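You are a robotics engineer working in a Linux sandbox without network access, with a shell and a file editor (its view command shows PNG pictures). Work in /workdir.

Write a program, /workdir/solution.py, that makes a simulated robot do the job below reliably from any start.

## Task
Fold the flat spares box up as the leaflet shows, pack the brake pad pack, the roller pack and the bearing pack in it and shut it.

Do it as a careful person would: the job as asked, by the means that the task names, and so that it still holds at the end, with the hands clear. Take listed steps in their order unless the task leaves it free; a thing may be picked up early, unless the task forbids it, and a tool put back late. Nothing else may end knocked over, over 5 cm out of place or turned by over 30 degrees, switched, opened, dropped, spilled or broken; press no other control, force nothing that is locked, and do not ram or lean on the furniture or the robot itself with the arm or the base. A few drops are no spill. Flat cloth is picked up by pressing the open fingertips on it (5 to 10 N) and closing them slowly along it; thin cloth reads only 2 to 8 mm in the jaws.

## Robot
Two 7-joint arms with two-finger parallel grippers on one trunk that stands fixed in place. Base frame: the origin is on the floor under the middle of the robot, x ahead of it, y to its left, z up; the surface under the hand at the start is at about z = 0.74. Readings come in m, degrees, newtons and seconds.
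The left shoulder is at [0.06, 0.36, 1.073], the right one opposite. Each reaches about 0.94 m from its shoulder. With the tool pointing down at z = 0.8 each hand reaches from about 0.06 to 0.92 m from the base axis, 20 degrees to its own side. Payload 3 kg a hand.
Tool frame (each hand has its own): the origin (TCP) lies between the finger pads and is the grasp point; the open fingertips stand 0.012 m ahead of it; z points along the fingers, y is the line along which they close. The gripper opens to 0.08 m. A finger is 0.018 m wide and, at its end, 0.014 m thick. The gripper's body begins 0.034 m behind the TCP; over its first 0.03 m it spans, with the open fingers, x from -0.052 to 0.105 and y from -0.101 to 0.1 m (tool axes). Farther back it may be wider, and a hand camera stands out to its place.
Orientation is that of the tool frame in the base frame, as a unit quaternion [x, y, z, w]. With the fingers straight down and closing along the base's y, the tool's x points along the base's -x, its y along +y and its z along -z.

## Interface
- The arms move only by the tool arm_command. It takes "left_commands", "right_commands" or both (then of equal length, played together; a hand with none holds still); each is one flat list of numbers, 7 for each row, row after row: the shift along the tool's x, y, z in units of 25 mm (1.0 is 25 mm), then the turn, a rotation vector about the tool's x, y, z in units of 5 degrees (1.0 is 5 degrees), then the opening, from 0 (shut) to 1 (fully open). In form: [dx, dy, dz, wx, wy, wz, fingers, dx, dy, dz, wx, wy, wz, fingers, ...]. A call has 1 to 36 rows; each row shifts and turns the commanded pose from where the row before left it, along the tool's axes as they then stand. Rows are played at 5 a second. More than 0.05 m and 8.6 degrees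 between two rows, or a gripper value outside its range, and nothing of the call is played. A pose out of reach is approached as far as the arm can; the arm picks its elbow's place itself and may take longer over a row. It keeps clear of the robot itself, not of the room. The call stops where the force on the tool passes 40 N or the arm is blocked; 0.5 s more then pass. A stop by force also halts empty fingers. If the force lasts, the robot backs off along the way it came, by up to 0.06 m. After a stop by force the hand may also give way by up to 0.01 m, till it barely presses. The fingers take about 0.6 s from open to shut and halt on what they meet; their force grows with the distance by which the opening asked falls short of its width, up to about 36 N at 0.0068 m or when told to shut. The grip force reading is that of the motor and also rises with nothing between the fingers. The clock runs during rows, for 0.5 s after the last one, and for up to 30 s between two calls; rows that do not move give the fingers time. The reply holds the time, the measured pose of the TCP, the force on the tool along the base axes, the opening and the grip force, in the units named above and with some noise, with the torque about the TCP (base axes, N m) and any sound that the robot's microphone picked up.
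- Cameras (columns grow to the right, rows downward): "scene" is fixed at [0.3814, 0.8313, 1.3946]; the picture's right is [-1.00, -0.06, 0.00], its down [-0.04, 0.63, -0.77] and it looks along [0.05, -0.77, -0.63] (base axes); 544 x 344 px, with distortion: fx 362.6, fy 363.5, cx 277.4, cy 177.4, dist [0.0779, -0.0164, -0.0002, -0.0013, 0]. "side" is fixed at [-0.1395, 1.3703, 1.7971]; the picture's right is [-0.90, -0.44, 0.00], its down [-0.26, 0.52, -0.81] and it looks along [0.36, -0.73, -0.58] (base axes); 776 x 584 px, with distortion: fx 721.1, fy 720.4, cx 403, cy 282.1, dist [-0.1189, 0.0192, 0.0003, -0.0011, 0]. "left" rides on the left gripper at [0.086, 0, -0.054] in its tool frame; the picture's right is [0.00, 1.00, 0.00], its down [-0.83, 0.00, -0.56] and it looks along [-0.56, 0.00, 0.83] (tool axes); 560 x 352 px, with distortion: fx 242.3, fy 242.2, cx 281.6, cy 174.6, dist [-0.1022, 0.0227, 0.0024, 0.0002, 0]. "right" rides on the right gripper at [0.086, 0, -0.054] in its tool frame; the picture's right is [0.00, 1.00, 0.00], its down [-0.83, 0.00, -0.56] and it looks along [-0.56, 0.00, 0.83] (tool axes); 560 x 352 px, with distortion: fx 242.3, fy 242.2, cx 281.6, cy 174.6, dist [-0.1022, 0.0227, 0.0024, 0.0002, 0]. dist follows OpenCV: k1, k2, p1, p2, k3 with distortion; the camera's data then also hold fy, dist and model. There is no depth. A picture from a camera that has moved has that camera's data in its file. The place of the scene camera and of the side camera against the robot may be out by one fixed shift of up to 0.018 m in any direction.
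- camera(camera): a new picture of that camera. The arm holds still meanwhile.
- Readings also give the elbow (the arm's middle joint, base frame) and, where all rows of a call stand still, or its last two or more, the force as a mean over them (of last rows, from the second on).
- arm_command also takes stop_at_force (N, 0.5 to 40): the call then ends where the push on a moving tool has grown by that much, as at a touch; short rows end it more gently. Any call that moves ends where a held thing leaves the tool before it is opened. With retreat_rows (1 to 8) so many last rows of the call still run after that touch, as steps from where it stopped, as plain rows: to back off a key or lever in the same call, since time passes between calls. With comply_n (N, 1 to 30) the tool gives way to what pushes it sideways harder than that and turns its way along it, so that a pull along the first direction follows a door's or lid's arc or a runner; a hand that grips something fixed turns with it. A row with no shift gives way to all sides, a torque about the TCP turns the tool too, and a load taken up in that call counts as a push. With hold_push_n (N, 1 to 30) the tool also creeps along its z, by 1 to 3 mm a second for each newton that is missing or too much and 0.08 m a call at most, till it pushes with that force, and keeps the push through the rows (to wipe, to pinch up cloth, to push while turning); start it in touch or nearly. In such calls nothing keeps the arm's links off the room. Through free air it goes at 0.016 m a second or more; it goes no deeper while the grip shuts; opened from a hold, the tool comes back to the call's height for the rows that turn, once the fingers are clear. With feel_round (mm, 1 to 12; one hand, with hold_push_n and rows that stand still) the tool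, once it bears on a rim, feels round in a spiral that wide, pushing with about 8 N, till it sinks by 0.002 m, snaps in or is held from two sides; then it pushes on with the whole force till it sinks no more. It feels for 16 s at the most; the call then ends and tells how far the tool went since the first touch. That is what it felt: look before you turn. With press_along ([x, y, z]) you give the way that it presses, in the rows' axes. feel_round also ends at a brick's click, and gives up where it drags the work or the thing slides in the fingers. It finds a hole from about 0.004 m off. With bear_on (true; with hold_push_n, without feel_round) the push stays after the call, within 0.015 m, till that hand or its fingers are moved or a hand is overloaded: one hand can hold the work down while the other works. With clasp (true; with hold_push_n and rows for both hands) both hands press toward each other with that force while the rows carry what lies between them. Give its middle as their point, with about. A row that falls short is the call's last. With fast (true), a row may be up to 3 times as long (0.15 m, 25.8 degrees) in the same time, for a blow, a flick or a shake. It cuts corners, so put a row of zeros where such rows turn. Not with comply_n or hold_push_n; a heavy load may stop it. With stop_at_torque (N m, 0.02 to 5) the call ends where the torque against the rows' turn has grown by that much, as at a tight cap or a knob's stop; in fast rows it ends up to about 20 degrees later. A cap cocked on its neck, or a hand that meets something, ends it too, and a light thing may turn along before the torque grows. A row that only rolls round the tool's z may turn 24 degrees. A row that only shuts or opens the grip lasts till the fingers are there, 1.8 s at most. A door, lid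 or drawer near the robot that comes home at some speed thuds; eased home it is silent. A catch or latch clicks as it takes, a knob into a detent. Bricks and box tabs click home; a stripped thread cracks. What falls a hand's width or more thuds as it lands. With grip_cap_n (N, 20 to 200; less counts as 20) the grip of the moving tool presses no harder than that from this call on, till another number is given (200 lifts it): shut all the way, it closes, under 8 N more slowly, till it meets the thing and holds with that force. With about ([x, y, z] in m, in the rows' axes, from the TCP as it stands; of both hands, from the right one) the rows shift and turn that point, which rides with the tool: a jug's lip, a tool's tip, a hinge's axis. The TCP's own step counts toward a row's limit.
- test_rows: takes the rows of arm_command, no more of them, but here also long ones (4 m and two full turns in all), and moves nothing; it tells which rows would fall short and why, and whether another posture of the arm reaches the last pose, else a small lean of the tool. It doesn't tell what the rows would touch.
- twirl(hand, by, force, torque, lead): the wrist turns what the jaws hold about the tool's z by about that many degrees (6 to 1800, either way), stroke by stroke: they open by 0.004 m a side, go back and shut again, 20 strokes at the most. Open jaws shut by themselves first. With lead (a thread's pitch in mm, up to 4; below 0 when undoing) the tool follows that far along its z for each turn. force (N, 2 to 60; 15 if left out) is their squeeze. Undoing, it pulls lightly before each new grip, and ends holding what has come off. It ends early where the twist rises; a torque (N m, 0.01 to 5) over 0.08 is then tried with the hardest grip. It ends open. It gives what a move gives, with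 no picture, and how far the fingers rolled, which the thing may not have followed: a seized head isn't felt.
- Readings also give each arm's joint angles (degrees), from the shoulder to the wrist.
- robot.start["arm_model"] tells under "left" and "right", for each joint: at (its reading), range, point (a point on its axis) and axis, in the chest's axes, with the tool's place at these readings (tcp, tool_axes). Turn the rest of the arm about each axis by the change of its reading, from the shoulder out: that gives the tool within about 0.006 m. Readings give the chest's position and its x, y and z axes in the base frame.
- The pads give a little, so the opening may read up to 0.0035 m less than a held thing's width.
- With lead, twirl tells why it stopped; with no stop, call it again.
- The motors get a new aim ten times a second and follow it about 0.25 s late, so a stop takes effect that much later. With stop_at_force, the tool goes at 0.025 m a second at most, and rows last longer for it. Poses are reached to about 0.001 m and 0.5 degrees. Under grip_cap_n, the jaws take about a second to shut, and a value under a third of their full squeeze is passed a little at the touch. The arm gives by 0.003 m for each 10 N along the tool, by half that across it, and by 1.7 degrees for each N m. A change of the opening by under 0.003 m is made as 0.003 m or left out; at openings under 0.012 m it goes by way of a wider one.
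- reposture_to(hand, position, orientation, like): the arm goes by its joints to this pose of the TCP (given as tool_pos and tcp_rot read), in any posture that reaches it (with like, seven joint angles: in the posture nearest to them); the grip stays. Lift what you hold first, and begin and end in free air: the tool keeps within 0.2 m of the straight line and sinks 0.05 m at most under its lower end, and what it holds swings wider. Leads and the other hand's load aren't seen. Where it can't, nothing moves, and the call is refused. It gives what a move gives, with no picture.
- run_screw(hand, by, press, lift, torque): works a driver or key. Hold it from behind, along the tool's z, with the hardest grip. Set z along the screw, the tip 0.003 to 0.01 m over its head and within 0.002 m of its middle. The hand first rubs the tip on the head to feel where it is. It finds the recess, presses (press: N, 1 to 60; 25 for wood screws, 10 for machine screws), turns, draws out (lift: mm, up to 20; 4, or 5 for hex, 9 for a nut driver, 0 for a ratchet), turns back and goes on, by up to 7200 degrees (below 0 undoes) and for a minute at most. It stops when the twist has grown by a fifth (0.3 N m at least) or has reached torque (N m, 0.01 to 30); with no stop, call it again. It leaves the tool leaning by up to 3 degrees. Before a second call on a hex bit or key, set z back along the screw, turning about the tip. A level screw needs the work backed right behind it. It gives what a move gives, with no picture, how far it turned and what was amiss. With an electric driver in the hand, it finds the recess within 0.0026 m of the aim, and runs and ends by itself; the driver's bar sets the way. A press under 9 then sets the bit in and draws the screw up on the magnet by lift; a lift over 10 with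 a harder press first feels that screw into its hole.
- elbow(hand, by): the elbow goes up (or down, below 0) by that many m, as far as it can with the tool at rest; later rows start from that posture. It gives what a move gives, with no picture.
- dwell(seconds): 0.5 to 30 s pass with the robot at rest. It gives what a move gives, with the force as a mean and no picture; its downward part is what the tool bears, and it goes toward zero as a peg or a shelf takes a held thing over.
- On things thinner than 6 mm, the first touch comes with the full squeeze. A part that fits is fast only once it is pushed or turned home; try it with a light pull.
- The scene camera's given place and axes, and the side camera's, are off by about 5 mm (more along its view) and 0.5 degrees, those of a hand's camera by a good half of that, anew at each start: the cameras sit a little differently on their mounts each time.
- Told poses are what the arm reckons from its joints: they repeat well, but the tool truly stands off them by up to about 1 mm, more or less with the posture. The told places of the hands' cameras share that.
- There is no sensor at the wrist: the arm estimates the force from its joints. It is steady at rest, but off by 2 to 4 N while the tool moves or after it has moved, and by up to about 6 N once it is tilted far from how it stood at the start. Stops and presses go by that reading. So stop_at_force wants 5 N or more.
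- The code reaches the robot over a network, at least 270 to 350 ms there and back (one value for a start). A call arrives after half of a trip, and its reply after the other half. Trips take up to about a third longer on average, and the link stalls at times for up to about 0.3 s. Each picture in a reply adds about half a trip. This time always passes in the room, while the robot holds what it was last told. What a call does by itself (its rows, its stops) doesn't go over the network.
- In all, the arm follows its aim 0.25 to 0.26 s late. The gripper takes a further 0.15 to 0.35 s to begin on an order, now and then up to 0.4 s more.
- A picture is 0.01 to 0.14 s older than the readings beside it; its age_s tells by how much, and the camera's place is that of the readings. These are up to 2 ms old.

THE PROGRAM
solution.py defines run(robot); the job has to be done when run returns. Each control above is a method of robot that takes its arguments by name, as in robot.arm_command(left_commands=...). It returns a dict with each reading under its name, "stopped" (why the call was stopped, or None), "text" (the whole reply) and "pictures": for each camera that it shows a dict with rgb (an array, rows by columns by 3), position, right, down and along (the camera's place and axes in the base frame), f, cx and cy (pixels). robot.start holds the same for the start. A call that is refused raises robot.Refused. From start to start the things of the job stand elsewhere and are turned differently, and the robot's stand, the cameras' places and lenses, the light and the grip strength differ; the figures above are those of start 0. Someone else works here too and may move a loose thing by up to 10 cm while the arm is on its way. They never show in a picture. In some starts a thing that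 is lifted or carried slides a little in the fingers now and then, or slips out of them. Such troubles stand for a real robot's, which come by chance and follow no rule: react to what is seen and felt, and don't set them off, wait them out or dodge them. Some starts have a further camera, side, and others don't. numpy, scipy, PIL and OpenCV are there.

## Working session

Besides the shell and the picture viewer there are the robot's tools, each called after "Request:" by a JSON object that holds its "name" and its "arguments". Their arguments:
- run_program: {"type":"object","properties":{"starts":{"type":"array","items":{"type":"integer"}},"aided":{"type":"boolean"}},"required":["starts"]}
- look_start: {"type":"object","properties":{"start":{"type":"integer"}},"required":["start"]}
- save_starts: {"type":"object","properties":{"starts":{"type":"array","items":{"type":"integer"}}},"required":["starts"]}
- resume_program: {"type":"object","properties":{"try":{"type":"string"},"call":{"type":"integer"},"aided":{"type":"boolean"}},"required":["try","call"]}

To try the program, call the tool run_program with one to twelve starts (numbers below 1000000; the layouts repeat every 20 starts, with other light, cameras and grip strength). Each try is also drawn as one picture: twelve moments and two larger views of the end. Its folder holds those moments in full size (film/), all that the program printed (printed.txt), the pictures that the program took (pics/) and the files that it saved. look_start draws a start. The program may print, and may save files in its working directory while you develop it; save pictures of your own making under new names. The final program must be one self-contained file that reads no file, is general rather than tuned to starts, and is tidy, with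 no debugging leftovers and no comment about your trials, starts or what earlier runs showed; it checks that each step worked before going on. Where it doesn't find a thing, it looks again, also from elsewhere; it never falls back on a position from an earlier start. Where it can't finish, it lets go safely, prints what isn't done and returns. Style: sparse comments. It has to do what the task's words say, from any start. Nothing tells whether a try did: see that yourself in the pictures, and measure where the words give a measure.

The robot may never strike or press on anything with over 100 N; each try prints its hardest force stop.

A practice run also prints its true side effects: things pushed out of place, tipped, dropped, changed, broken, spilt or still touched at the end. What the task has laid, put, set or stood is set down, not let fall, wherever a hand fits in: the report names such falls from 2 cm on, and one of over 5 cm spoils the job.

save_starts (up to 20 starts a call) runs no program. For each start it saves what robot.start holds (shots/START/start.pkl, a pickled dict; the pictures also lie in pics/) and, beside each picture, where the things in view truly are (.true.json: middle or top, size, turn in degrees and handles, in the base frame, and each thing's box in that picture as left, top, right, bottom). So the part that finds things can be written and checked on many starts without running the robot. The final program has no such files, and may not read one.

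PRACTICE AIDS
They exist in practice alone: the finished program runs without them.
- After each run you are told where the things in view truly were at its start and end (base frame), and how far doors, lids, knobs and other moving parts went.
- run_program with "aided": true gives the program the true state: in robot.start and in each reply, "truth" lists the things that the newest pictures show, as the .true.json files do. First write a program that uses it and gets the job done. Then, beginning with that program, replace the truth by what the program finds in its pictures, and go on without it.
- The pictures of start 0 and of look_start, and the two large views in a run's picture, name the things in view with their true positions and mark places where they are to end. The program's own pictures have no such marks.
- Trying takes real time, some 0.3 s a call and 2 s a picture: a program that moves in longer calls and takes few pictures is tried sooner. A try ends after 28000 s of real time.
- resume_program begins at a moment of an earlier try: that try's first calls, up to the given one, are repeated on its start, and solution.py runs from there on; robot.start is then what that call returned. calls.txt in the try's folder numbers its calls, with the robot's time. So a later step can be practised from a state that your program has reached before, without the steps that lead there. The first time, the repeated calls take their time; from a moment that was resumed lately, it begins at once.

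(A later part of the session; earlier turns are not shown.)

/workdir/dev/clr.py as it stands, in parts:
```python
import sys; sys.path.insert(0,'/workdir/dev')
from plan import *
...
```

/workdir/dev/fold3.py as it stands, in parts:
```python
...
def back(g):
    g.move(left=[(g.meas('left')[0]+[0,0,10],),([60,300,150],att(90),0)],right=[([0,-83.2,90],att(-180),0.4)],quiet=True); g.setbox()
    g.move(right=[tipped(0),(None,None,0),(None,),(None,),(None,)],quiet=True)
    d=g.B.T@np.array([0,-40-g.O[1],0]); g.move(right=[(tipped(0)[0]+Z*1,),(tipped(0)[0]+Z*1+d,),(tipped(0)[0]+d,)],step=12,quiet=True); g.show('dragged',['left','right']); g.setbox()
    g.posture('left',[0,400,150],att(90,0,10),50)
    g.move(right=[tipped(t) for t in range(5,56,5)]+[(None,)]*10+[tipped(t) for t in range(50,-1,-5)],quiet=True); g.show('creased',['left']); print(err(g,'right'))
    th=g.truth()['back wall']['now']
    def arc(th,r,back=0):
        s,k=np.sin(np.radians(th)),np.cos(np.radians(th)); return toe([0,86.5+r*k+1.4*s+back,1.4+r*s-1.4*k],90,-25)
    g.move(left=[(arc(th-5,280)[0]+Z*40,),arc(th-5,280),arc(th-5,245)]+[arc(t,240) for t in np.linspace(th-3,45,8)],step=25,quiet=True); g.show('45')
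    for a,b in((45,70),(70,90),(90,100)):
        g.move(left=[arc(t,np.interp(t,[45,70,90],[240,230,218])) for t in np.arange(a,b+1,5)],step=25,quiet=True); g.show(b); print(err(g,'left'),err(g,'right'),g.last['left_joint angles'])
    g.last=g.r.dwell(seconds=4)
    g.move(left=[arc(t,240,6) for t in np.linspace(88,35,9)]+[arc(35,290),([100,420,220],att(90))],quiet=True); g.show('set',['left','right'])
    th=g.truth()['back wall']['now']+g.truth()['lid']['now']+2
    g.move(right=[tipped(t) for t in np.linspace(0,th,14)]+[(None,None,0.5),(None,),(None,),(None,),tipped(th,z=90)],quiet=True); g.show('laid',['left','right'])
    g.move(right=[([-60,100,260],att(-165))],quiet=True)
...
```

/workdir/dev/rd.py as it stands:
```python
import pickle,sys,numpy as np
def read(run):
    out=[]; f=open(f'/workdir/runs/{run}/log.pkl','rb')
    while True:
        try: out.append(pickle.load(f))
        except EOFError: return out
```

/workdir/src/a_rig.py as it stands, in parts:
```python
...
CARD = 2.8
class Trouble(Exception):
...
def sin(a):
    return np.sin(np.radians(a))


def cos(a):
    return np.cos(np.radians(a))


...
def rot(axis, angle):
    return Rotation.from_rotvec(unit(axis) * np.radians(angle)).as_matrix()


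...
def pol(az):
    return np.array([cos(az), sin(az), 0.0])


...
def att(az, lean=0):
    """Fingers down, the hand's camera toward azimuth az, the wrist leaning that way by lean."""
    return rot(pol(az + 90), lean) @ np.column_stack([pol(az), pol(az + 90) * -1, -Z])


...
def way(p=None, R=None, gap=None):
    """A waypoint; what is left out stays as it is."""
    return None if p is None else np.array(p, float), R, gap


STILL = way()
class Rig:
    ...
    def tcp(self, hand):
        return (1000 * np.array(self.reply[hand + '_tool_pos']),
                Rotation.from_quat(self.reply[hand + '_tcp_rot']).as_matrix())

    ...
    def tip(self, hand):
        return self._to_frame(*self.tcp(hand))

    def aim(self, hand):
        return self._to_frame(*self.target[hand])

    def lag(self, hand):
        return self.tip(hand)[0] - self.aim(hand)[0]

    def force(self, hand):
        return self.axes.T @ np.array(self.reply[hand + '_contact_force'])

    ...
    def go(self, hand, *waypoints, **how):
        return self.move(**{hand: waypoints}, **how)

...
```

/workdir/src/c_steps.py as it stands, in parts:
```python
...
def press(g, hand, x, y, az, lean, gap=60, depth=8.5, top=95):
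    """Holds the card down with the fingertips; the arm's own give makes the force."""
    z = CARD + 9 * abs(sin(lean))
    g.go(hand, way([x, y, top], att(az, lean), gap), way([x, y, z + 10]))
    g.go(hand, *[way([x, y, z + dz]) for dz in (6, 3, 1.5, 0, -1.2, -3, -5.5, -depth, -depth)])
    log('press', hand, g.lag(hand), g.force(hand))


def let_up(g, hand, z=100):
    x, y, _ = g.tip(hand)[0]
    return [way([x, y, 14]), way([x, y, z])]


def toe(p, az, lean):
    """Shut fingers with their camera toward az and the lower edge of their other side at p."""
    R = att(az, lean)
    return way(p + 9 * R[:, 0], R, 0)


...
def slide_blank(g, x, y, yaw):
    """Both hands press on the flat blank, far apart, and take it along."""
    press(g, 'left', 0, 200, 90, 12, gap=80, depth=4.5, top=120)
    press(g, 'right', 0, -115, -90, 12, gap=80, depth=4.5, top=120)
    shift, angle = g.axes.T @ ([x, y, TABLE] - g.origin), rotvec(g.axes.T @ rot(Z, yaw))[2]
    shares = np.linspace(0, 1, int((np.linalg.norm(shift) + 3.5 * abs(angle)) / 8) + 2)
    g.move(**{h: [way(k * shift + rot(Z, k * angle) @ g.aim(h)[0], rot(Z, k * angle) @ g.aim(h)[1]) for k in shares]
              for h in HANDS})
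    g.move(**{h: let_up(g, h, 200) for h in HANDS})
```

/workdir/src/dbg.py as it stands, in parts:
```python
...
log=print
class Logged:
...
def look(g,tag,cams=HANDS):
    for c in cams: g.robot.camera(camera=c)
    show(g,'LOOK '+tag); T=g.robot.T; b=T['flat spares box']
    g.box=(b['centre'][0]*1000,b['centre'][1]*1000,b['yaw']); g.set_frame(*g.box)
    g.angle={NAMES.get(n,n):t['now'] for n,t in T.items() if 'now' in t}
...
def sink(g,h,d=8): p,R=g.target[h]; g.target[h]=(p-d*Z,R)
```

Request:
{"name": "resume_program", "arguments": {"try": "049_start2", "call": 72, "aided": true}}

```text
start 2: the program crashed; ended at 284 s after 48 calls; force stops 1, the hardest at 40 N; side effects: spares box lid is still touched; picture: runs/050_start2/film.png
truly, at the start (base frame, m): flat spares box middle [0.449, 0.109, 0.741], turned -1.0 degrees; brake pad pack middle [0.438, -0.238, 0.75], turned -107.0 degrees; flat spares box inside top [0.449, 0.111, 0.743], turned -1.0 degrees; roller pack middle [0.619, -0.097, 0.75], turned -84.0 degrees; bearing pack middle [0.553, -0.288, 0.749], turned -136.0 degrees; leaflet middle [0.822, 0.07, 0.873], turned -86.0 degrees; flat spares box right side middle [0.568, 0.108, 0.741], turned to 0.0 degrees (shut 90.0, open 0.0); flat spares box right back ear middle [0.569, 0.221, 0.741], turned to 0.0 degrees (shut 90.0, open 0.0); flat spares box right front ear middle [0.566, -0.004, 0.741], turned to -0.0 degrees (shut 90.0, open 0.0); flat spares box right lid wing middle [0.559, 0.333, 0.741], turned to 0.0 degrees (shut 90.0, open 0.0); flat spares box inner wall middle [0.448, -0.063, 0.741], turned to -0.0 degrees (shut 90.0, open 0.0); flat spares box back wall middle [0.451, 0.223, 0.741], turned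 to -0.0 degrees (shut 90.0, open 0.0); flat spares box wall top middle [0.448, -0.034, 0.741], turned to -0.0 degrees (shut 90.0, open 0.0); flat spares box front wall middle [0.448, -0.004, 0.741], turned to -0.0 degrees (shut 90.0, open 0.0); flat spares box lid middle [0.452, 0.331, 0.741], turned to 0.0 degrees (shut 90.0, open 0.0); flat spares box left front ear middle [0.33, -0.002, 0.741], turned to -0.0 degrees (shut 90.0, open 0.0)
truly, at the end (base frame, m): flat spares box middle [0.457, 0.061, 0.742], turned 12.0 degrees; brake pad pack middle [0.438, -0.238, 0.75], turned -107.0 degrees; flat spares box inside top [0.457, 0.063, 0.743], turned 12.0 degrees; roller pack middle [0.66, -0.24, 0.75], turned -170.0 degrees; bearing pack middle [0.553, -0.288, 0.749], turned -136.0 degrees; flat spares box back wall middle [0.433, 0.172, 0.741], turned to 0.1 degrees (shut 90.0, open 0.0); flat spares box lid middle [0.41, 0.277, 0.741], turned to 0.0 degrees (shut 90.0, open 0.0); flat spares box inner wall middle [0.494, -0.107, 0.743], turned to -1.5 degrees (shut 90.0, open 0.0); flat spares box left back ear middle [0.378, 0.128, 0.769], turned to 92.5 degrees (shut 90.0, open 0.0); flat spares box right back ear middle [0.502, 0.155, 0.77], turned to 93.4 degrees (shut 90.0, open 0.0); flat spares box wall top middle [0.488, -0.079, 0.742], turned to 4.7 degrees (shut 90.0, open 0.0); flat spares box right lid wing middle [0.514, 0.304, 0.742], turned to 0.3 degrees (shut 90.0, open 0.0); flat spares box left lid wing middle [0.304, 0.258, 0.742], turned to 0.3 degrees (shut 90.0, open 0.0); flat spares box front wall middle [0.481, -0.049, 0.742], turned to -0.6 degrees (shut 90.0, open 0.0); flat spares box lid flap middle [0.388, 0.378, 0.742], turned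 to 0.2 degrees (shut 90.0, open 0.0); flat spares box left front ear middle [0.414, -0.038, 0.77], turned to 81.0 degrees (shut 90.0, open 0.0)
truly, parts that move: flat spares box right side turns from 90 (shut) to 0 (open) degrees: 0 at the start, 0 to 158.2 on the way, 86.2 at the end; flat spares box right back ear turns from 90 (shut) to 0 (open) degrees: 0 at the start, -64.4 to 158 on the way, 93.4 at the end; flat spares box right front ear turns from 90 (shut) to 0 (open) degrees: -0 at the start, -69.7 to 139.9 on the way, 80.2 at the end; flat spares box right lid wing turns from 90 (shut) to 0 (open) degrees: 0 at the start, 0 to 0.3 on the way, 0.3 at the end; flat spares box inner wall turns from 90 (shut) to 0 (open) degrees: -0 at the start, -1.6 to 0.2 on the way, -1.5 at the end; flat spares box back wall turns from 90 (shut) to 0 (open) degrees: -0 at the start, -0.1 to 0.1 on the way, 0.1 at the end; flat spares box wall top turns from 90 (shut) to 0 (open) degrees: -0 at the start, -0.2 to 4.7 on the way, 4.7 at the end; flat spares box front wall turns from 90 (shut) to 0 (open) degrees: -0 at the start, -0.9 to 0.1 on the way, -0.6 at the end
  98.9 165.1 -62.6  40.2   0.4]
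sw left 30 [-81.  30. 101. 166. -58.  36.  -2.] right 58 [-45.  66.  63. 130. -81.  46. -28.]
sw left 30 [-81.  30. 101. 166. -58.  36.  -2.] right 58 [-45.  66.  63. 130. -81.  46. -28.]
## pinched t 190.8 [ 3.9 -0.9  1. ] 13.0 0 lbe=157 lfe=-43 ls=90 rbe=94 rfe=-39 rs=88
## LOOK ear t 194.4 [ 4.9 -1.1  2. ] 12.0 0 lbe=93 lfe=-43 ls=88 rbe=94 rfe=-39 rs=88
sw left 8 [-72.   8. 104. 163. -23.  21. -23.] right 58 [-45.  66.  63. 130. -81.  46. -28.]
press left [-0.4 -0.6  8.1] [-2.5  2.7 31.2]
## LOOK held t 201.9 [0. 0. 2.] 12.0 0 lbe=93 lfe=-43 ls=88 rbe=94 rfe=-39 rs=88
## pinched t 217.5 [0. 0. 2.] 12.0 0 lbe=93 lfe=-43 ls=88 rbe=93 rfe=138 rs=89
## LOOK ear t 220.9 [0. 0. 2.] 12.0 0 lbe=93 lfe=-43 ls=88 rbe=93 rfe=80 rs=86
## pinched t 236.9 [0. 0. 2.] 12.0 0 lbe=92 lfe=138 ls=90 rbe=93 rfe=80 rs=86
## LOOK ears t 242.8 [0. 0. 2.] 12.0 0 lbe=92 lfe=81 ls=88 rbe=93 rfe=80 rs=86
sw left 9 [-15.  26.  20. 154. -48.  -1. -26.] right 53 [-45.  54.  80. 130. -65.  60. -27.]
lift right lev 0.3 z 1.3 edge -1.4 give 4.6 push 10.5
  top r -8.5 [ 0.3 -0.9 -2.1]
## top t 259.6 [0. 0. 2.] 12.0 0 fw=-1 iw=-2 lbe=92 lfe=81 ls=88 rbe=93 rfe=80 rs=86 wt=5
## ajar t 262.4 [0. 0. 2.] 12.0 0 fw=-1 iw=-2 lbe=92 lfe=81 ls=88 rbe=93 rfe=80 rs=86 wt=5
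bend [ 1.4 -1.   0.9] [ 2.2 -0.1 -0.8]
## top t 271.4 [0. 0. 2.] 12.0 0 fw=-1 iw=-2 lbe=92 lfe=81 ls=88 rbe=93 rfe=80 rs=86 wt=5
## LOOK front t 279.0 [0. 0. 2.] 12.0 0 fw=-1 iw=-2 lbe=92 lfe=81 ls=88 rbe=93 rfe=80 rs=86 wt=5
Traceback (most recent call last):
  File "solution.py", line 472, in run
    front(g)
    ~~~~~^^^
  File "solution.py", line 455, in front
    roll_over(g); g.go('right',way([0,-150,130],att(-90))); look(g,'rolled')
    ~~~~~~~~~^^^
  File "solution.py", line 352, in roll_over
    g.go('right', way(first[0] + 40 * Z, R, 60), first)
    ~~~~^^^^^^^^^^^^^^^^^^^^^^^^^^^^^^^^^^^^^^^^^^^^^^^
  File "solution.py", line 193, in go
    return self.move(**{hand: waypoints}, **how)
           ~~~~~~~~~^^^^^^^^^^^^^^^^^^^^^^^^^^^^
  File "solution.py", line 188, in move
    raise Trouble(why)
<run_path>.Trouble: stopped in row 14 (right hand): the force on the tool passed its limit at 40 N (the readings are from after the stop); the commanded pose is now the measured one
```

```bash
cd /workdir; head -20 runs/050_start2/printed.txt; cat runs/050_start2/calls.txt | tail -30; cat > /tmp/tr.py <<'E'
import sys; sys.path.insert(0,'/workdir/dev')
from rd import read
exec(open('/workdir/src/a_rig.py').read())
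np.set_printoptions(precision=1,suppress=True,linewidth=200)
L=read(sys.argv[1]); a,b=int(sys.argv[2]),int(sys.argv[3]); hs=sys.argv[4].split(',')
T={}
for i,(n,kw,o) in enumerate(L):
    T.update({t['name'].replace('flat spares box ',''):t for t in o.get('truth',[])})
    if 'left_joint angles' in o and a<=i<=b:
        bx=T['flat spares box']; O=np.array([*bx['centre'][:2],.74])*1000; A=rot(Z,bx['yaw'])
        s=''
        for h in hs:
            R=Rotation.from_quat(o[h+'_tcp_rot']).as_matrix(); p=A.T@(1000*np.array(o[h+'_tool_pos'])+12*R[:,2]-O)
            s+=f" {h[0]} {p} F {A.T@np.array(o[h+'_contact_force'])} gap {1000*o[h+'_finger_gap']:.1f}"
        print(i,n[:6],o['t'],s,o['stopped'] or '')
E
python3 /tmp/tr.py 050_start2 30 48 right
```

```text
## LOOK start t 169.4 [452.  61.   1.] 13.0 0 lfe=-43 ls=95 rbe=94 rfe=-39 rs=88
posture refused left [-100, 140, 110] 50 it found no way there; nothing moved [-76.3  50.2  94.1 163.7 -73.1  53.2   6.3]
sw left 29 [-81.  30. 102. 166. -58.  35.  -2.] right 58 [-45.  66.  63. 130. -81.  46. -28.]
posture refused left [-100, 140, 110] 42 it found no way there; nothing moved [-77.6  42.3  96.2 164.3 -68.   46.2   3.6]
sw left 30 [-81.  30. 101. 166. -58.  36.  -2.] right 58 [-45.  66.  63. 130. -81.  46. -28.]
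posture refused left [-100, 140, 110] 35 it found no way there; nothing moved [-79.4  35.5  98.9 165.1 -62.6  40.2   0.4]
sw left 30 [-81.  30. 101. 166. -58.  36.  -2.] right 58 [-45.  66.  63. 130. -81.  46. -28.]
sw left 30 [-81.  30. 101. 166. -58.  36.  -2.] right 58 [-45.  66.  63. 130. -81.  46. -28.]
## pinched t 190.8 [ 3.9 -0.9  1. ] 13.0 0 lbe=157 lfe=-43 ls=90 rbe=94 rfe=-39 rs=88
## LOOK ear t 194.4 [ 4.9 -1.1  2. ] 12.0 0 lbe=93 lfe=-43 ls=88 rbe=94 rfe=-39 rs=88
sw left 8 [-72.   8. 104. 163. -23.  21. -23.] right 58 [-45.  66.  63. 130. -81.  46. -28.]
press left [-0.4 -0.6  8.1] [-2.5  2.7 31.2]
## LOOK held t 201.9 [0. 0. 2.] 12.0 0 lbe=93 lfe=-43 ls=88 rbe=94 rfe=-39 rs=88
## pinched t 217.5 [0. 0. 2.] 12.0 0 lbe=93 lfe=-43 ls=88 rbe=93 rfe=138 rs=89
## LOOK ear t 220.9 [0. 0. 2.] 12.0 0 lbe=93 lfe=-43 ls=88 rbe=93 rfe=80 rs=86
## pinched t 236.9 [0. 0. 2.] 12.0 0 lbe=92 lfe=138 ls=90 rbe=93 rfe=80 rs=86
## LOOK ears t 242.8 [0. 0. 2.] 12.0 0 lbe=92 lfe=81 ls=88 rbe=93 rfe=80 rs=86
sw left 9 [-15.  26.  20. 154. -48.  -1. -26.] right 53 [-45.  54.  80. 130. -65.  60. -27.]
lift right lev 0.3 z 1.3 edge -1.4 give 4.6 push 10.5
  top r -8.5 [ 0.3 -0.9 -2.1]
88 202.7 s camera
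89 205.1 s arm_command
90 210.7 s arm_command
91 217.5 s dwell
92 220.9 s arm_command
93 221.2 s camera
94 221.6 s camera
95 224.4 s arm_command
96 230.0 s arm_command
97 236.9 s dwell
98 241.1 s arm_command
99 242.8 s arm_command
100 243.2 s camera
101 243.6 s camera
102 246.0 s arm_command
103 248.1 s arm_command
104 249.7 s arm_command
105 251.3 s arm_command
106 253.5 s arm_command
107 254.9 s arm_command
108 256.1 s arm_command
109 259.6 s arm_command
110 262.4 s arm_command
111 270.4 s arm_command
112 271.4 s arm_command
113 276.2 s dwell
114 279.0 s arm_command
115 279.3 s camera
116 279.8 s camera
117 283.8 s arm_command
30 arm_co 246.0  r [   0.4 -193.3    6.1] F [ 1.3 -1.9 -1. ] gap 0.0 
31 arm_co 248.1  r [   0.3 -193.4    4. ] F [ 0.9 -2.5  6. ] gap 0.0 
32 arm_co 249.7  r [   0.6 -216.7    3.7] F [ 1.9 -0.3 -1.1] gap 0.0 
33 arm_co 251.3  r [   0.1 -212.2    2.5] F [ 1.8  0.2 -0.8] gap 0.0 
34 arm_co 253.5  r [   0.4 -206.3    2.3] F [ 2.7 -2.8 -1.4] gap 0.0 
35 arm_co 254.9  r [   0.5 -206.2    2.3] F [ 2.4 -7.5 -0.8] gap 0.0 
36 arm_co 256.1  r [   0.4 -206.1    2.3] F [  0.6 -10.2  -0.3] gap 0.0 
37 arm_co 259.6  r [   0.6 -174.1   66.8] F [ 0.3 -0.9 -2.1] gap 0.0 
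38 arm_co 262.4  r [  -0.3 -213.4   12.4] F [ 1.3  0.  -0.9] gap 0.0 
39 arm_co 270.4  r [  1.6 -99.3 102.3] F [ 1.3 -0.5 -0.7] gap 0.0 
40 arm_co 271.4  r [  1.4 -94.6 102.9] F [ 2.2 -0.1 -0.8] gap 0.0 
41 dwell 276.2  r [  1.3 -94.6 102.9] F [ 2.2  0.2 -0.8] gap 0.0 
42 arm_co 279.0  r [   0.8 -137.   154.4] F [ 1.6 -0.  -1. ] gap 0.0 
45 arm_co 283.8  r [   0.  -258.2    0.2] F [ 1.8 -1.1  0.6] gap 60.3 stopped in row 14 (right hand): the force on the tool passed its limit at 40 N (the readings are from after the stop); the commanded pose is now the measured one
```

View /workdir/runs/050_start2/film.png

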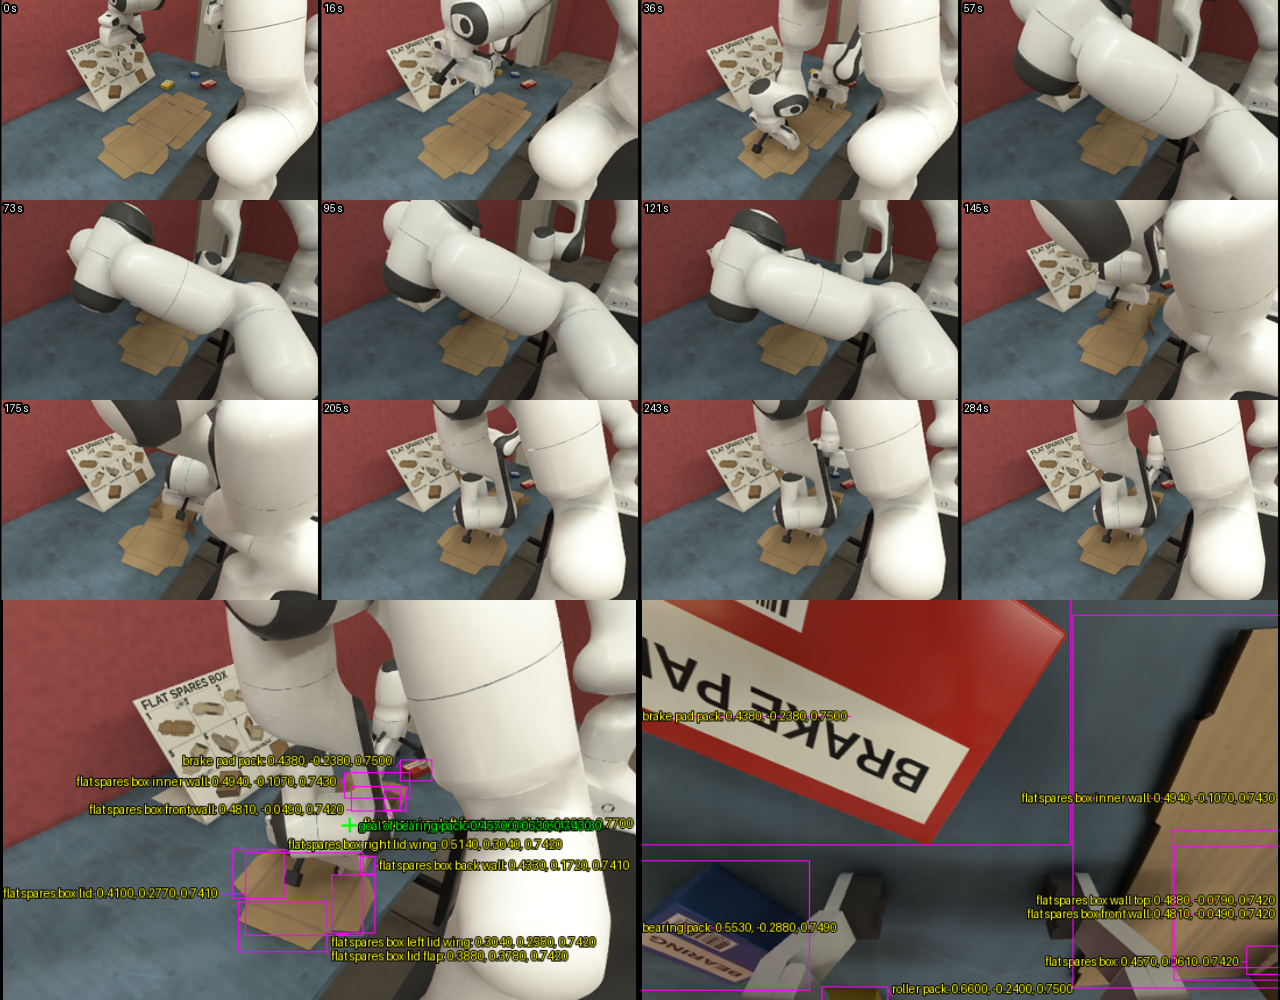

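```bash
cd /workdir; wc -l dev/fold*.py dev/base1.py; grep -n "def " dev/fold*.py dev/base1.py; cat runs/040_start2/printed.txt | head -60
```

```text
   89 dev/fold1.py
   60 dev/fold2.py
   30 dev/fold3.py
   19 dev/fold4.py
   22 dev/fold5.py
  120 dev/base1.py
  340 total
dev/fold1.py:1:def pol(az): return rot(Z,az)@X
dev/fold1.py:2:def toe(P,az,lean,gap=0):
dev/fold1.py:5:def err(g,h): return g.meas(h)[0]-g.at(h)[0]
dev/fold1.py:6:def press(g,h,xy,R,gap=60,depth=10,top=90):
dev/fold1.py:10:def lift_edge(g,h,c,az,L,top=45,D=5,D1=11.5,lean=8):
dev/fold1.py:21:def fold(g,h,c,az,L,th0,top,lev,hold=8,yaw=0):
dev/fold1.py:23:    def at(th,back=0):
dev/fold1.py:33:def sides(g):
dev/fold1.py:42:def ear(g,h,sx,sy,ths,top=157,hold=6):
dev/fold1.py:44:    def at(al,gap=48,back=0):
dev/fold1.py:55:def ears(g):
dev/fold1.py:63:def front(g):
dev/fold1.py:67:def roll(g):
dev/fold1.py:71:    def at(y,z,gap,R=R): return np.array([x,y-gap/2,z]),R,gap/80
dev/fold1.py:72:    def chain(th,back=0):
dev/fold1.py:75:    def hem(b,gap=60,R=R):
dev/fold2.py:1:def roll(g):
dev/fold2.py:5:    def at(y,z,gap,R=R): return np.array([x,y-gap/2,z]),R,gap/80
dev/fold2.py:6:    def chain(th,back=0):
dev/fold2.py:9:    def hem(b,gap=60,R=R):
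dev/fold2.py:21:    def st(t): g.show(t); print(err(g,'right'),g.force('right'),g.last['right_finger_gap'],g.last['right_grip_force'])
dev/fold2.py:27:def ear(g,h,sx,sy,ths,top=138,hold=6,a0=-40):
dev/fold2.py:29:    def at(al,gap=48,back=0):
dev/fold2.py:41:def nudge(g,h,sx,sy):
dev/fold2.py:45:def ears(g,top):
dev/fold2.py:53:def sides(g,top):
dev/fold3.py:1:def tipped(th,y=-83.2,z=25):
dev/fold3.py:3:def back(g):
dev/fold3.py:10:    def arc(th,r,back=0):
dev/fold3.py:20:def setlid(g):
dev/fold3.py:22:def wings(g,top=140):
dev/fold4.py:1:def reear(g):
dev/fold4.py:6:def drag(g,y):
dev/fold4.py:11:def wings(g,top=140):
dev/fold5.py:1:def hold(az,lean): return att(az,*(pol(az)[:2]*lean))
dev/fold5.py:2:def lift2(g,h,c,az,L,name,top=40,d=3.5,lean=8,dth=4,split=True):
dev/fold5.py:5:    def tip():
dev/base1.py:6:def unit(v):
dev/base1.py:8:def rot(axis,deg):
dev/base1.py:11:def att(cam,lx=0,ly=0):
dev/base1.py:16:def T_(R=np.eye(3),p=(0,0,0)):
dev/base1.py:18:def dh(a,d,al,th):
dev/base1.py:24:def panda(q): return np.radians([q[0],q[1],q[2],-q[3],q[4],180-q[5],q[6]+45])
dev/base1.py:27:def frames(h,q):
dev/base1.py:32:def swivel(h,F):
dev/base1.py:36:def ik(h,p,R,q0,sw=None,it=60):
dev/base1.py:51:    def __init__(s,robot):
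dev/base1.py:55:    def measw(s,h):
dev/base1.py:57:    def tobox(s,pose):
dev/base1.py:59:    def meas(s,h): return s.tobox(s.measw(h))
dev/base1.py:60:    def at(s,h): return s.tobox(s.cmd[h])
dev/base1.py:61:    def force(s,h): return s.B.T@np.array(s.last.get(h+'_mean force',s.last[h+'_contact_force']))
dev/base1.py:62:    def truth(s,cams=()):
dev/base1.py:65:    def setbox(s):
dev/base1.py:67:    def show(s,tag,cams=()):
dev/base1.py:71:    def rows(s,h,wps,step,ang):
dev/base1.py:81:    def move(s,left=None,right=None,step=35,ang=8,quiet=False,**kw):
dev/base1.py:112:    def by(s,h,d,**kw):
dev/base1.py:114:    def posture(s,h,tip,R,sw):
## start t 261.3 (array([450., 112., 741.]), 0.0, 0) fw=90 iw=33 lbe=80 lfe=93 ls=90 rbe=82 rfe=93 rs=90 wt=93
## 154 t 266.2 (array([0., 0., 1.]), 0.0, 0) fw=90 iw=53 lbe=80 lfe=90 ls=90 rbe=81 rfe=90 rs=90 wt=98
[2.  1.1 2.7] [ 2.1 -0.7  5.2] 0.0299 2.8 []
## 22 t 268.5 (array([0., 0., 1.]), 0.0, 0) fw=90 iw=62 lbe=80 lfe=90 ls=90 rbe=81 rfe=90 rs=90 wt=96
[1.9 0.4 4. ] [ 2.2 -3.2 10.1] 0.0242 9.7 []
## 19 t 270.8 (array([0., 1., 1.]), 0.0, 0) fw=89 iw=67 lbe=80 lfe=90 ls=90 rbe=81 rfe=90 rs=90 wt=94
[1.9 0.8 2.6] [ 1.9 -0.3  3.9] 0.0226 19.1 []
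## 16 t 273.2 (array([0., 1., 1.]), 0.0, 0) fw=89 iw=78 lbe=80 lfe=90 ls=90 rbe=81 rfe=90 rs=90 wt=86
[2.2 1.1 1.9] [ 3.  -0.1  3.1] 0.0203 18.7 []
## 13 t 275.5 (array([0., 1., 2.]), 0.0, 0) fw=89 iw=90 lbe=80 lfe=90 ls=90 rbe=81 rfe=90 rs=90 wt=78
[1.9 1.2 1.8] [2.4 1.2 0.9] 0.0169 18.7 []
## 10 t 277.7 (array([0., 1., 1.]), 0.0, 0) fw=90 iw=105 lbe=80 lfe=90 ls=90 rbe=81 rfe=90 rs=90 wt=70
[2.  0.5 1.8] [ 2.8 -0.5  3.6] 0.0125 9.9 []
## 0 t 279.8 (array([0., 1., 2.]), 0.0, 0) fw=90 iw=109 lbe=80 lfe=90 ls=90 rbe=81 rfe=90 rs=90 wt=71
[1.8 0.5 1.9] [ 3.6 -0.3  5.2] 0.0091 31.5 []
## open t 282.6 (array([0., 1., 2.]), 0.0, 0) fw=90 iw=103 lbe=80 lfe=90 ls=90 rbe=81 rfe=90 rs=90 wt=76
[1.5 0.4 2.2] [ 2.3  0.9 -0.5] 0.0242 0.0 []
## 8 t 285.1 (array([0., 1., 2.]), 0.0, 0) fw=90 iw=99 lbe=80 lfe=90 ls=90 rbe=81 rfe=90 rs=90 wt=80
[1.7 0.6 2.7] [2.  0.3 3.1] 0.0242 0.1 ['heard: click, click']
## 5 t 286.7 (array([0., 1., 2.]), 0.0, 0) fw=90 iw=98 lbe=80 lfe=90 ls=90 rbe=81 rfe=90 rs=90 wt=81
[1.9 1.7 5.4] [-0.4 -0.6 10.4] 0.0242 0.1 []
## 2 t 288.3 (array([0., 1., 2.]), 0.0, 0) fw=90 iw=92 lbe=80 lfe=90 ls=90 rbe=81 rfe=90 rs=90 wt=87
[1.9 1.8 7.8] [ 1.2 -0.8 14.4] 0.0242 0.0 []
## raised t 290.7 (array([0., 1., 2.]), 0.0, 0) fw=90 iw=92 lbe=80 lfe=90 ls=90 rbe=81 rfe=90 rs=90 wt=87
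[1.1 0.1 1.3] [ 1.6  0.7 -1.4] 0.0481 0.0 []
## up t 294.3 (array([0., 1., 2.]), 0.0, 0) fw=90 iw=92 lbe=80 lfe=90 ls=90 rbe=81 rfe=90 rs=90 wt=87
```

```bash
cd /workdir; sed -n 1,32p dev/fold1.py; sed -n 63,67p dev/fold1.py; cat dev/fold5.py dev/fold3.py; grep -l "lift" runs/0[23]*/printed.txt | head -20
```

```text
def pol(az): return rot(Z,az)@X
def toe(P,az,lean,gap=0):
    """shut fingers, camera toward az, wrist leaning the other way; P: their leading lower edge"""
    R=att(az,*(-pol(az)[:2]*lean)); return np.array(P,float)+9*R[:,0],R,gap/80
def err(g,h): return g.meas(h)[0]-g.at(h)[0]
def press(g,h,xy,R,gap=60,depth=10,top=90):
    z=2.8+9*abs(R[2,0])+(gap/2+13)*abs(R[2,1])
    g.move(**{h:[([*xy,top],R,gap/80),([*xy,z+12],)]},quiet=True)
    g.move(**{h:[([*xy,z+k],) for k in(7,3,1.5,0,-1.5,-4,-7,-depth,-depth)]},step=6,quiet=True); print('press',h,err(g,h),g.force(h))
def lift_edge(g,h,c,az,L,top=45,D=5,D1=11.5,lean=8):
    o=pol(az); c=np.array([*c,0.])
    at=lambda r,z:toe(c+o*r+Z*z,az,lean)
    g.move(**{h:[at(L+8,90),at(L+8,15),at(L+8,8),at(L+8,4)]},quiet=True)
    g.move(**{h:[at(L+8,-2),(None,)]},step=1.2,quiet=True); lev=err(g,h)[2]-2
    g.move(**{h:[at(L+8,lev-0.5),at(L,lev-0.5),at(L-D,lev-1.2),(None,)]},step=1.3,quiet=True); e0=err(g,h); F0=g.force(h)
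    arc=lambda th,r:at(r*np.cos(np.radians(th)),lev+r*np.sin(np.radians(th)))
    g.move(**{h:[arc(t,L-np.interp(t,[0,10,25,45],[D,D1,D1,D1])) for t in np.arange(3,top+1,3)]},quiet=True); e1=err(g,h)
    print('lift',h,'lev %.1f'%lev,e0@o,e0[2],F0,'end %.1f'%(e1@unit(o*np.cos(np.radians(top))+Z*np.sin(np.radians(top))))); g.show('top')
    g.move(**{h:[arc(top,L+6)]+[arc(t,L+7) for t in np.linspace(top,4,5)[1:]]},step=12,quiet=True); g.show('set')
    return lev
def fold(g,h,c,az,L,th0,top,lev,hold=8,yaw=0):
    o=pol(az); c=np.array([*c,0.])
    def at(th,back=0):
        lean=np.interp(th,[30,100],[8,-6]); s,k=np.sin(np.radians(th)),np.cos(np.radians(th))
        u=o*k+Z*s; n=o*s-Z*k; K=c+Z*(1.4+lev)+u*L+n*1.4
        a=np.radians(min(th,90+lean+2.5)); P=K-11*(o*k+Z*s if th>90+lean+2.5 else o*np.cos(np.radians(90+lean+2.5))+Z*np.sin(np.radians(90+lean+2.5)))
        P=P-o*np.interp(th,[th0,th0+10,50,70],[0,3,2,0])-n*np.interp(th,[50,70],[0,1.6])+n*back
        P[2]=max(P[2],lev+2)
        return toe(P,az+yaw*np.clip((th-20)/40,0,1),lean)
    g.move(**{h:[at(t) for t in np.linspace(th0,top,int((top-th0)/5)+1)]},step=8,quiet=True); g.show('top'); print(err(g,h),g.force(h))
    g.last=g.r.dwell(seconds=hold)
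    g.move(**{h:[at(t,4) for t in np.linspace(top,70,6)]+[(at(70,8)[0]+Z*60,)]},step=20,quiet=True); g.show('set')
def front(g):
    press(g,'left',[0,35],att(0,0,6),0,9.5,top=110); g.setbox()
    lev=lift_edge(g,'right',[0,-86.5],-90,112,D=4.5,D1=6.5); g.setbox()
    fold(g,'right',[0,-86.5],-90,112,g.truth()['front wall']['now']-3,94,lev,hold=4); g.setbox()
def roll(g):
def hold(az,lean): return att(az,*(pol(az)[:2]*lean))
def lift2(g,h,c,az,L,name,top=40,d=3.5,lean=8,dth=4,split=True):
    o=pol(az); c=np.array([*c,0.])
    at=lambda r,z:toe(c+o*r+Z*z,az,lean)
    def tip():
        p,R=g.meas(h); q=p-9*R[:,0]-c; return q@o,q[2]
    g.move(**{h:[at(L+8,90),at(L+8,15),at(L+8,8),at(L+8,4)]},quiet=True)
    g.move(**{h:[at(L+8,-2),(None,)]},step=1.2,quiet=True); lev=tip()[1]
    r=L-3.5
    g.move(**{h:[at(L+8,lev-0.5),at(L+1,lev-0.7),at(r,lev-1.2),(None,)]},step=1.3,quiet=True)
    while tip()[0]-r<2.2 and r>L-10:
        r-=1.5; g.move(**{h:[at(r,lev-1.2),(None,)]},quiet=True)
    re=tip()[0]; print(name,'lev %.1f edge %.1f defl %.1f'%(lev,re-L,re-r),g.force(h)@o,'z %.1f'%(tip()[1]-lev))
    c0=c+o*(re-L); arc=lambda th,r:toe(c0+o*r*np.cos(np.radians(th))+Z*(lev+r*np.sin(np.radians(th))),az,lean)
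    out=[]
    for ts in (np.array_split(np.arange(dth,top+1,dth),5) if split else [np.arange(dth,top+1,dth)]):
        g.move(**{h:[arc(t,L-d) for t in ts]},quiet=True); a,z=tip(); a-=re-L; z-=lev
        out.append('%d:%.0f/%.0f r%.1f'%(ts[-1],np.degrees(np.arctan2(z,a)),g.truth()[name]['now'],np.hypot(a,z)-L))
    print('   ',' | '.join(out))
    g.move(**{h:[arc(top,L+6)]+[arc(t,L+7) for t in np.linspace(top,4,5)[1:]]},step=12,quiet=True); g.show('set')
    g.move(**{h:[at(L+10,90)]},quiet=True)
    return lev
def tipped(th,y=-83.2,z=25):
    Q=rot(X,-th); c=np.array([0,86.5,1.4]); return c+Q@(np.array([0,y,z])-c),Q@att(-180)
def back(g):
    g.move(left=[(g.meas('left')[0]+[0,0,10],),([60,300,150],att(90),0)],right=[([0,-83.2,90],att(-180),0.4)],quiet=True); g.setbox()
    g.move(right=[tipped(0),(None,None,0),(None,),(None,),(None,)],quiet=True)
    d=g.B.T@np.array([0,-40-g.O[1],0]); g.move(right=[(tipped(0)[0]+Z*1,),(tipped(0)[0]+Z*1+d,),(tipped(0)[0]+d,)],step=12,quiet=True); g.show('dragged',['left','right']); g.setbox()
    g.posture('left',[0,400,150],att(90,0,10),50)
    g.move(right=[tipped(t) for t in range(5,56,5)]+[(None,)]*10+[tipped(t) for t in range(50,-1,-5)],quiet=True); g.show('creased',['left']); print(err(g,'right'))
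    th=g.truth()['back wall']['now']
    def arc(th,r,back=0):
        s,k=np.sin(np.radians(th)),np.cos(np.radians(th)); return toe([0,86.5+r*k+1.4*s+back,1.4+r*s-1.4*k],90,-25)
    g.move(left=[(arc(th-5,280)[0]+Z*40,),arc(th-5,280),arc(th-5,245)]+[arc(t,240) for t in np.linspace(th-3,45,8)],step=25,quiet=True); g.show('45')
    for a,b in((45,70),(70,90),(90,100)):
        g.move(left=[arc(t,np.interp(t,[45,70,90],[240,230,218])) for t in np.arange(a,b+1,5)],step=25,quiet=True); g.show(b); print(err(g,'left'),err(g,'right'),g.last['left_joint angles'])
    g.last=g.r.dwell(seconds=4)
    g.move(left=[arc(t,240,6) for t in np.linspace(88,35,9)]+[arc(35,290),([100,420,220],att(90))],quiet=True); g.show('set',['left','right'])
    th=g.truth()['back wall']['now']+g.truth()['lid']['now']+2
    g.move(right=[tipped(t) for t in np.linspace(0,th,14)]+[(None,None,0.5),(None,),(None,),(None,),tipped(th,z=90)],quiet=True); g.show('laid',['left','right'])
    g.move(right=[([-60,100,260],att(-165))],quiet=True)
def setlid(g):
    b=g.truth()['lid']; a=np.array(b['axis']); g.B=rot(Z,np.degrees(np.arctan2(a[1],a[0]))); g.O=np.array(b['pivot'])*1000-g.B@[0,139.5,0]; g.O[2]=740
def wings(g,top=140):
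    setlid(g); print(g.O)
    g.posture('left',[60,290,200],att(0,0,0),60); g.posture('right',[-160,215,220],att(-170,0,0),30)
    press(g,'left',[45,255],att(0,20,12)); setlid(g)
    lev=lift_edge(g,'right',[-87.5,225],180,45.5); setlid(g); fold(g,'right',[-87.5,225],180,45.5,g.truth()['left lid wing']['now']-4,top,lev,yaw=15)
    g.move(left=[([45,255,25],),([150,260,90],att(0),0)],quiet=True); setlid(g)
    press(g,'right',[-42,215],att(-165,-14,-12)); setlid(g)
    lev=lift_edge(g,'left',[87.5,255],0,45.5); setlid(g); fold(g,'left',[87.5,255],0,45.5,g.truth()['right lid wing']['now']-4,top,lev)
    g.move(right=[([-42,215,25],),([-42,215,130],)],quiet=True); setlid(g); g.show('wings',['left','right','side'])
runs/024_start2/printed.txt
runs/025_start2/printed.txt
runs/027_start2/printed.txt
runs/029_start2/printed.txt
runs/033_start2/printed.txt
runs/034_start2/printed.txt
runs/037_start2/printed.txt
```

```bash
cd /workdir; cat > /tmp/r2.py <<'E'
def lift_edge(g, hand, hinge, az, length, top=39, hover=1.1, extra=4):
    out, lean = pol(az), -6
    def at(r, z):
        return toe(hinge + out * r + Z * z, az, lean)
    def felt():
        p, R = g.tip(hand)
        p = p - 9 * R[:, 0] - hinge
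        return p @ out, p[2]
    g.go(hand, at(length - 14, 90), at(length - 14, 17), at(length - 14, 10), at(length - 14, 6))
    g.go(hand, at(length - 14, 0.5), STILL, step=1.4)
    level = felt()[1] - CARD
    g.go(hand, at(length - 14, 8), at(length + 9, 8), at(length + 9, level + 3), step=12)
    z = level + hover
    g.go(hand, at(length + 8, z + 0.5), at(length + 5, z + 0.5), step=1.5)
    z += np.clip(z + 0.5 - felt()[1], -1, 1)
    idle, r = g.force(hand) @ out, length - 2.5
    while True:
        g.go(hand, at(r, z), STILL, step=1.5)
        push, give = g.force(hand) @ out - idle, felt()[0] - r
        if give > 7 or (give > 3 and push > 8.5):
            break
        if r < length - 15:
            raise Trouble('the edge of the card is not where it was seen')
        r -= np.clip((10.5 - push) / 3, 1, 2.5)
    hinge = hinge + out * (felt()[0] - length)
    log('lift', hand, 'lev %.1f z %.1f edge %.1f give %.1f push %.1f' % (level, felt()[1], r + give - length, give, push))
    def arc(angle, r):
        return at(r * cos(angle), level + 1 + r * sin(angle))
    for a in (0.7,1.5,3,4.5,6,9,12,18,24):
        g.go(hand, arc(a, length - give - min(extra, a / 4)),STILL, step=2); g.robot.camera(camera=hand); T=g.robot.T
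        log(a,'r %.1f z %.1f'%(np.hypot(felt()[0], felt()[1] - level) - length,felt()[1]), g.force(hand),[T[n]['now'] for n in ('front wall','wall top','inner wall')])
def run(robot):
    g=Rig(Logged(robot)); sink(g,'left'); look(g,'start')
    lift_edge(g,'right',np.array([0,-86.5,0.]),-90,112)
E
cat src/a_rig.py src/c_steps.py src/dbg.py /tmp/r.py /tmp/r2.py > solution.py
```

```text
(no output)
```

Request:
{"name": "resume_program", "arguments": {"try": "050_start2", "call": 99, "aided": true}}

```text
start 2: the program crashed; ended at 255 s after 13 calls; force stops 1, the hardest at 40 N; side effects: spares box inner is still touched; spares box lid is still touched; picture: runs/051_start2/film.png
truly, at the start (base frame, m): flat spares box middle [0.449, 0.109, 0.741], turned -1.0 degrees; brake pad pack middle [0.438, -0.238, 0.75], turned -107.0 degrees; flat spares box inside top [0.449, 0.111, 0.743], turned -1.0 degrees; roller pack middle [0.619, -0.097, 0.75], turned -84.0 degrees; bearing pack middle [0.553, -0.288, 0.749], turned -136.0 degrees; leaflet middle [0.822, 0.07, 0.873], turned -86.0 degrees; flat spares box right side middle [0.568, 0.108, 0.741], turned to 0.0 degrees (shut 90.0, open 0.0); flat spares box right back ear middle [0.569, 0.221, 0.741], turned to 0.0 degrees (shut 90.0, open 0.0); flat spares box right front ear middle [0.566, -0.004, 0.741], turned to -0.0 degrees (shut 90.0, open 0.0); flat spares box right lid wing middle [0.559, 0.333, 0.741], turned to 0.0 degrees (shut 90.0, open 0.0); flat spares box inner wall middle [0.448, -0.063, 0.741], turned to -0.0 degrees (shut 90.0, open 0.0); flat spares box back wall middle [0.451, 0.223, 0.741], turned to -0.0 degrees (shut 90.0, open 0.0); flat spares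 box wall top middle [0.448, -0.034, 0.741], turned to -0.0 degrees (shut 90.0, open 0.0); flat spares box front wall middle [0.448, -0.004, 0.741], turned to -0.0 degrees (shut 90.0, open 0.0); flat spares box lid middle [0.452, 0.331, 0.741], turned to 0.0 degrees (shut 90.0, open 0.0); flat spares box left front ear middle [0.33, -0.002, 0.741], turned to -0.0 degrees (shut 90.0, open 0.0)
truly, at the end (base frame, m): flat spares box middle [0.454, 0.078, 0.741], turned 13.0 degrees; brake pad pack middle [0.438, -0.238, 0.75], turned -107.0 degrees; flat spares box inside top [0.454, 0.08, 0.743], turned 13.0 degrees; roller pack middle [0.66, -0.24, 0.75], turned -170.0 degrees; bearing pack middle [0.553, -0.288, 0.749], turned -136.0 degrees; flat spares box inner wall middle [0.493, -0.09, 0.742], turned to 0.1 degrees (shut 90.0, open 0.0); flat spares box back wall middle [0.429, 0.189, 0.741], turned to -0.0 degrees (shut 90.0, open 0.0); flat spares box wall top middle [0.486, -0.061, 0.742], turned to -0.1 degrees (shut 90.0, open 0.0); flat spares box lid middle [0.405, 0.294, 0.741], turned to 0.0 degrees (shut 90.0, open 0.0); flat spares box front wall middle [0.48, -0.032, 0.742], turned to 0.0 degrees (shut 90.0, open 0.0); flat spares box right back ear middle [0.499, 0.172, 0.77], turned to 93.3 degrees (shut 90.0, open 0.0); flat spares box left back ear middle [0.374, 0.143, 0.769], turned to 93.2 degrees (shut 90.0, open 0.0); flat spares box right lid wing middle [0.509, 0.321, 0.742], turned to 0.3 degrees (shut 90.0, open 0.0); flat spares box left front ear middle [0.412, -0.024, 0.769], turned to 75.7 degrees (shut 90.0, open 0.0); flat spares box left lid wing middle [0.3, 0.273, 0.742], turned to 0.3 degrees (shut 90.0, open 0.0); flat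 spares box right front ear middle [0.537, 0.007, 0.77], turned to 80.5 degrees (shut 90.0, open 0.0)
truly, parts that move: flat spares box right side turns from 90 (shut) to 0 (open) degrees: 0 at the start, 0 to 88.5 on the way, 85 at the end; flat spares box right back ear turns from 90 (shut) to 0 (open) degrees: 0 at the start, 0 to 93.5 on the way, 93.3 at the end; flat spares box right front ear turns from 90 (shut) to 0 (open) degrees: -0 at the start, -38.7 to 137.1 on the way, 80.5 at the end; flat spares box right lid wing turns from 90 (shut) to 0 (open) degrees: 0 at the start, 0 to 0.3 on the way, 0.3 at the end; flat spares box inner wall turns from 90 (shut) to 0 (open) degrees: -0 at the start, -0 to 0.2 on the way, 0.1 at the end; flat spares box back wall turns from 90 (shut) to 0 (open) degrees: -0 at the start, -0.1 to 0.1 on the way, -0 at the end; flat spares box wall top turns from 90 (shut) to 0 (open) degrees: -0 at the start, -0.2 to -0 on the way, -0.1 at the end; flat spares box front wall turns from 90 (shut) to 0 (open) degrees: -0 at the start, -0.1 to 0.1 on the way, 0 at the end
## LOOK start t 235.5 [458.  63.   1.] 13.0 0 lbe=93 lfe=76 rbe=93 rfe=81
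Traceback (most recent call last):
  File "solution.py", line 496, in run
    lift_edge(g,'right',np.array([0,-86.5,0.]),-90,112)
    ~~~~~~~~~^^^^^^^^^^^^^^^^^^^^^^^^^^^^^^^^^^^^^^^^^^
  File "solution.py", line 485, in lift_edge
    raise Trouble('the edge of the card is not where it was seen')
<run_path>.Trouble: the edge of the card is not where it was seen
```

```bash
cd /workdir; python3 /tmp/tr.py 051_start2 0 48 right,left; grep -n "" runs/051_start2/calls.txt | sed -n 68,115p
```

```text
0 start 235.5  r [  -4.4 -152.8  129.9] F [ 2.6  1.1 -2.3] gap 47.8 l [  2.1 162.7   5.2] F [-0.6 -0.4  2. ] gap 75.9 
3 arm_co 238.7  r [   0.7 -193.6    6.6] F [ 1.4 -0.8 -1. ] gap 0.0 l [  2.1 162.7   5.2] F [-0.7 -1.   1.6] gap 75.9 
4 arm_co 240.5  r [   0.5 -193.3    4. ] F [-0.3 -2.3  8.2] gap 0.0 l [  2.1 162.7   5.2] F [-0.1 -0.9  1. ] gap 75.9 
5 arm_co 242.1  r [   0.6 -217.     3.6] F [ 1.  -1.  -1.8] gap 0.0 l [  2.1 162.6   5.2] F [-0.5 -1.1  1.4] gap 75.9 
6 arm_co 243.8  r [   0.5 -213.     3. ] F [ 1.4 -1.4 -1.8] gap 0.0 l [  2.2 162.6   5.2] F [-0.  -1.5  1.1] gap 75.9 
7 arm_co 246.0  r [   0.7 -206.1    1.8] F [ 1.6 -3.  -0.6] gap 0.0 l [  1.9 161.9   5.2] F [-0.3  0.2  1.3] gap 75.9 
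8 arm_co 247.4  r [   0.5 -206.7    1.8] F [ 1.1 -1.2 -2.3] gap 0.0 l [  2.2 158.6   5.2] F [-0.1 -0.2  1.3] gap 75.9 
9 arm_co 248.8  r [   0.3 -206.2    1.9] F [ 0.8 -1.  -2.3] gap 0.0 l [  1.7 156.6   5.2] F [-0.3 -0.2  1.4] gap 75.9 
10 arm_co 250.2  r [   0.7 -206.3    1.8] F [ 0.8 -0.2 -1.9] gap 0.0 l [  2.2 154.5   5.2] F [-0.7 -0.3  1.2] gap 75.9 
11 arm_co 251.7  r [   0.8 -206.8    1.5] F [ 2.7 -2.2 -1.3] gap 0.0 l [  2.6 151.5   5.2] F [-0.1  0.1  1.2] gap 75.9 
12 arm_co 253.1  r [   0.7 -205.9    1.7] F [ 1.9 -1.1 -1.9] gap 0.0 l [  2.1 149.3   5.2] F [-0.4 -0.   0.9] gap 75.9 
13 arm_co 254.6  r [   1.3 -206.2    1.8] F [ 1.1 -2.8  0. ] gap 0.0 l [  2.7 147.3   5.2] F [-0.5 -0.2  0.8] gap 75.9 
68:68 150.8 s arm_command
69:69 153.2 s arm_command
70:70 159.0 s arm_command
71:71 165.8 s dwell
72:72 169.4 s arm_command
73:73 169.7 s camera
74:74 170.2 s camera
75:75 172.4 s arm_command
76:76 173.5 s arm_command
77:77 174.6 s arm_command
78:78 177.1 s arm_command
79:79 182.9 s arm_command
80:80 189.8 s dwell
81:81 193.4 s arm_command
82:82 193.7 s camera
83:83 194.2 s camera
84:84 196.0 s arm_command
85:85 198.3 s arm_command
86:86 200.9 s arm_command
87:87 201.2 s camera
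88:88 201.6 s camera
89:89 204.0 s arm_command
90:90 209.6 s arm_command
91:91 216.4 s dwell
92:92 219.8 s arm_command
93:93 220.2 s camera
94:94 220.6 s camera
95:95 223.4 s arm_command
96:96 229.0 s arm_command
97:97 230.5 s dwell
98:98 233.9 s arm_command
99:99 235.5 s arm_command
100:100 235.9 s camera
101:101 236.3 s camera
102:102 238.7 s arm_command
103:103 240.5 s arm_command
104:104 242.1 s arm_command
105:105 243.8 s arm_command
106:106 246.0 s arm_command
107:107 247.4 s arm_command
108:108 248.8 s arm_command
109:109 250.2 s arm_command
110:110 251.7 s arm_command
111:111 253.1 s arm_command
112:112 254.6 s arm_command
```

```bash
cd /workdir; python3 - <<'E'
s=open('src/c_steps.py').read()
old=s[s.index("def press("):s.index("def let_up(")]
new='''def press(g, hand, x, y, az, lean, gap=60, force=24, top=95):
    """Holds the card down with the fingertips; the arm's own give makes the force."""
    z = CARD + 9 * abs(sin(lean))
    g.go(hand, way([x, y, top], att(az, lean), gap), way([x, y, z + 10]))
    idle = g.force(hand)[2]
    g.go(hand, *[way([x, y, z + dz]) for dz in (6, 3, 1.5, 0, -1.2, -2.5, -4, -4)])
    for _ in range(3):
        missing = force - (g.force(hand)[2] - idle)
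        if missing < 2.5:
            break
        g.go(hand, way(g.aim(hand)[0] - Z * min(3.5, missing / 3.8)), STILL, step=2)
    log('press', hand, g.lag(hand), g.force(hand), idle)


'''
s=s.replace(old,new).replace("gap=80, depth=4.5,","gap=80, force=14,")
open('src/c_steps.py','w').write(s)
s=open('/tmp/r.py').read().replace("76,8)","76)")
open('/tmp/r.py','w').write(s)
s=open('/tmp/r2.py').read().replace("sink(g,'left'); look(g,'start')","look(g,'start'); g.go('left',*let_up(g,'left',40)); press(g,'left',0,165,90,10,76,top=40)")
open('/tmp/r2.py','w').write(s)
E
cat src/a_rig.py src/c_steps.py src/dbg.py /tmp/r.py /tmp/r2.py > solution.py
```

```text
(no output)
```

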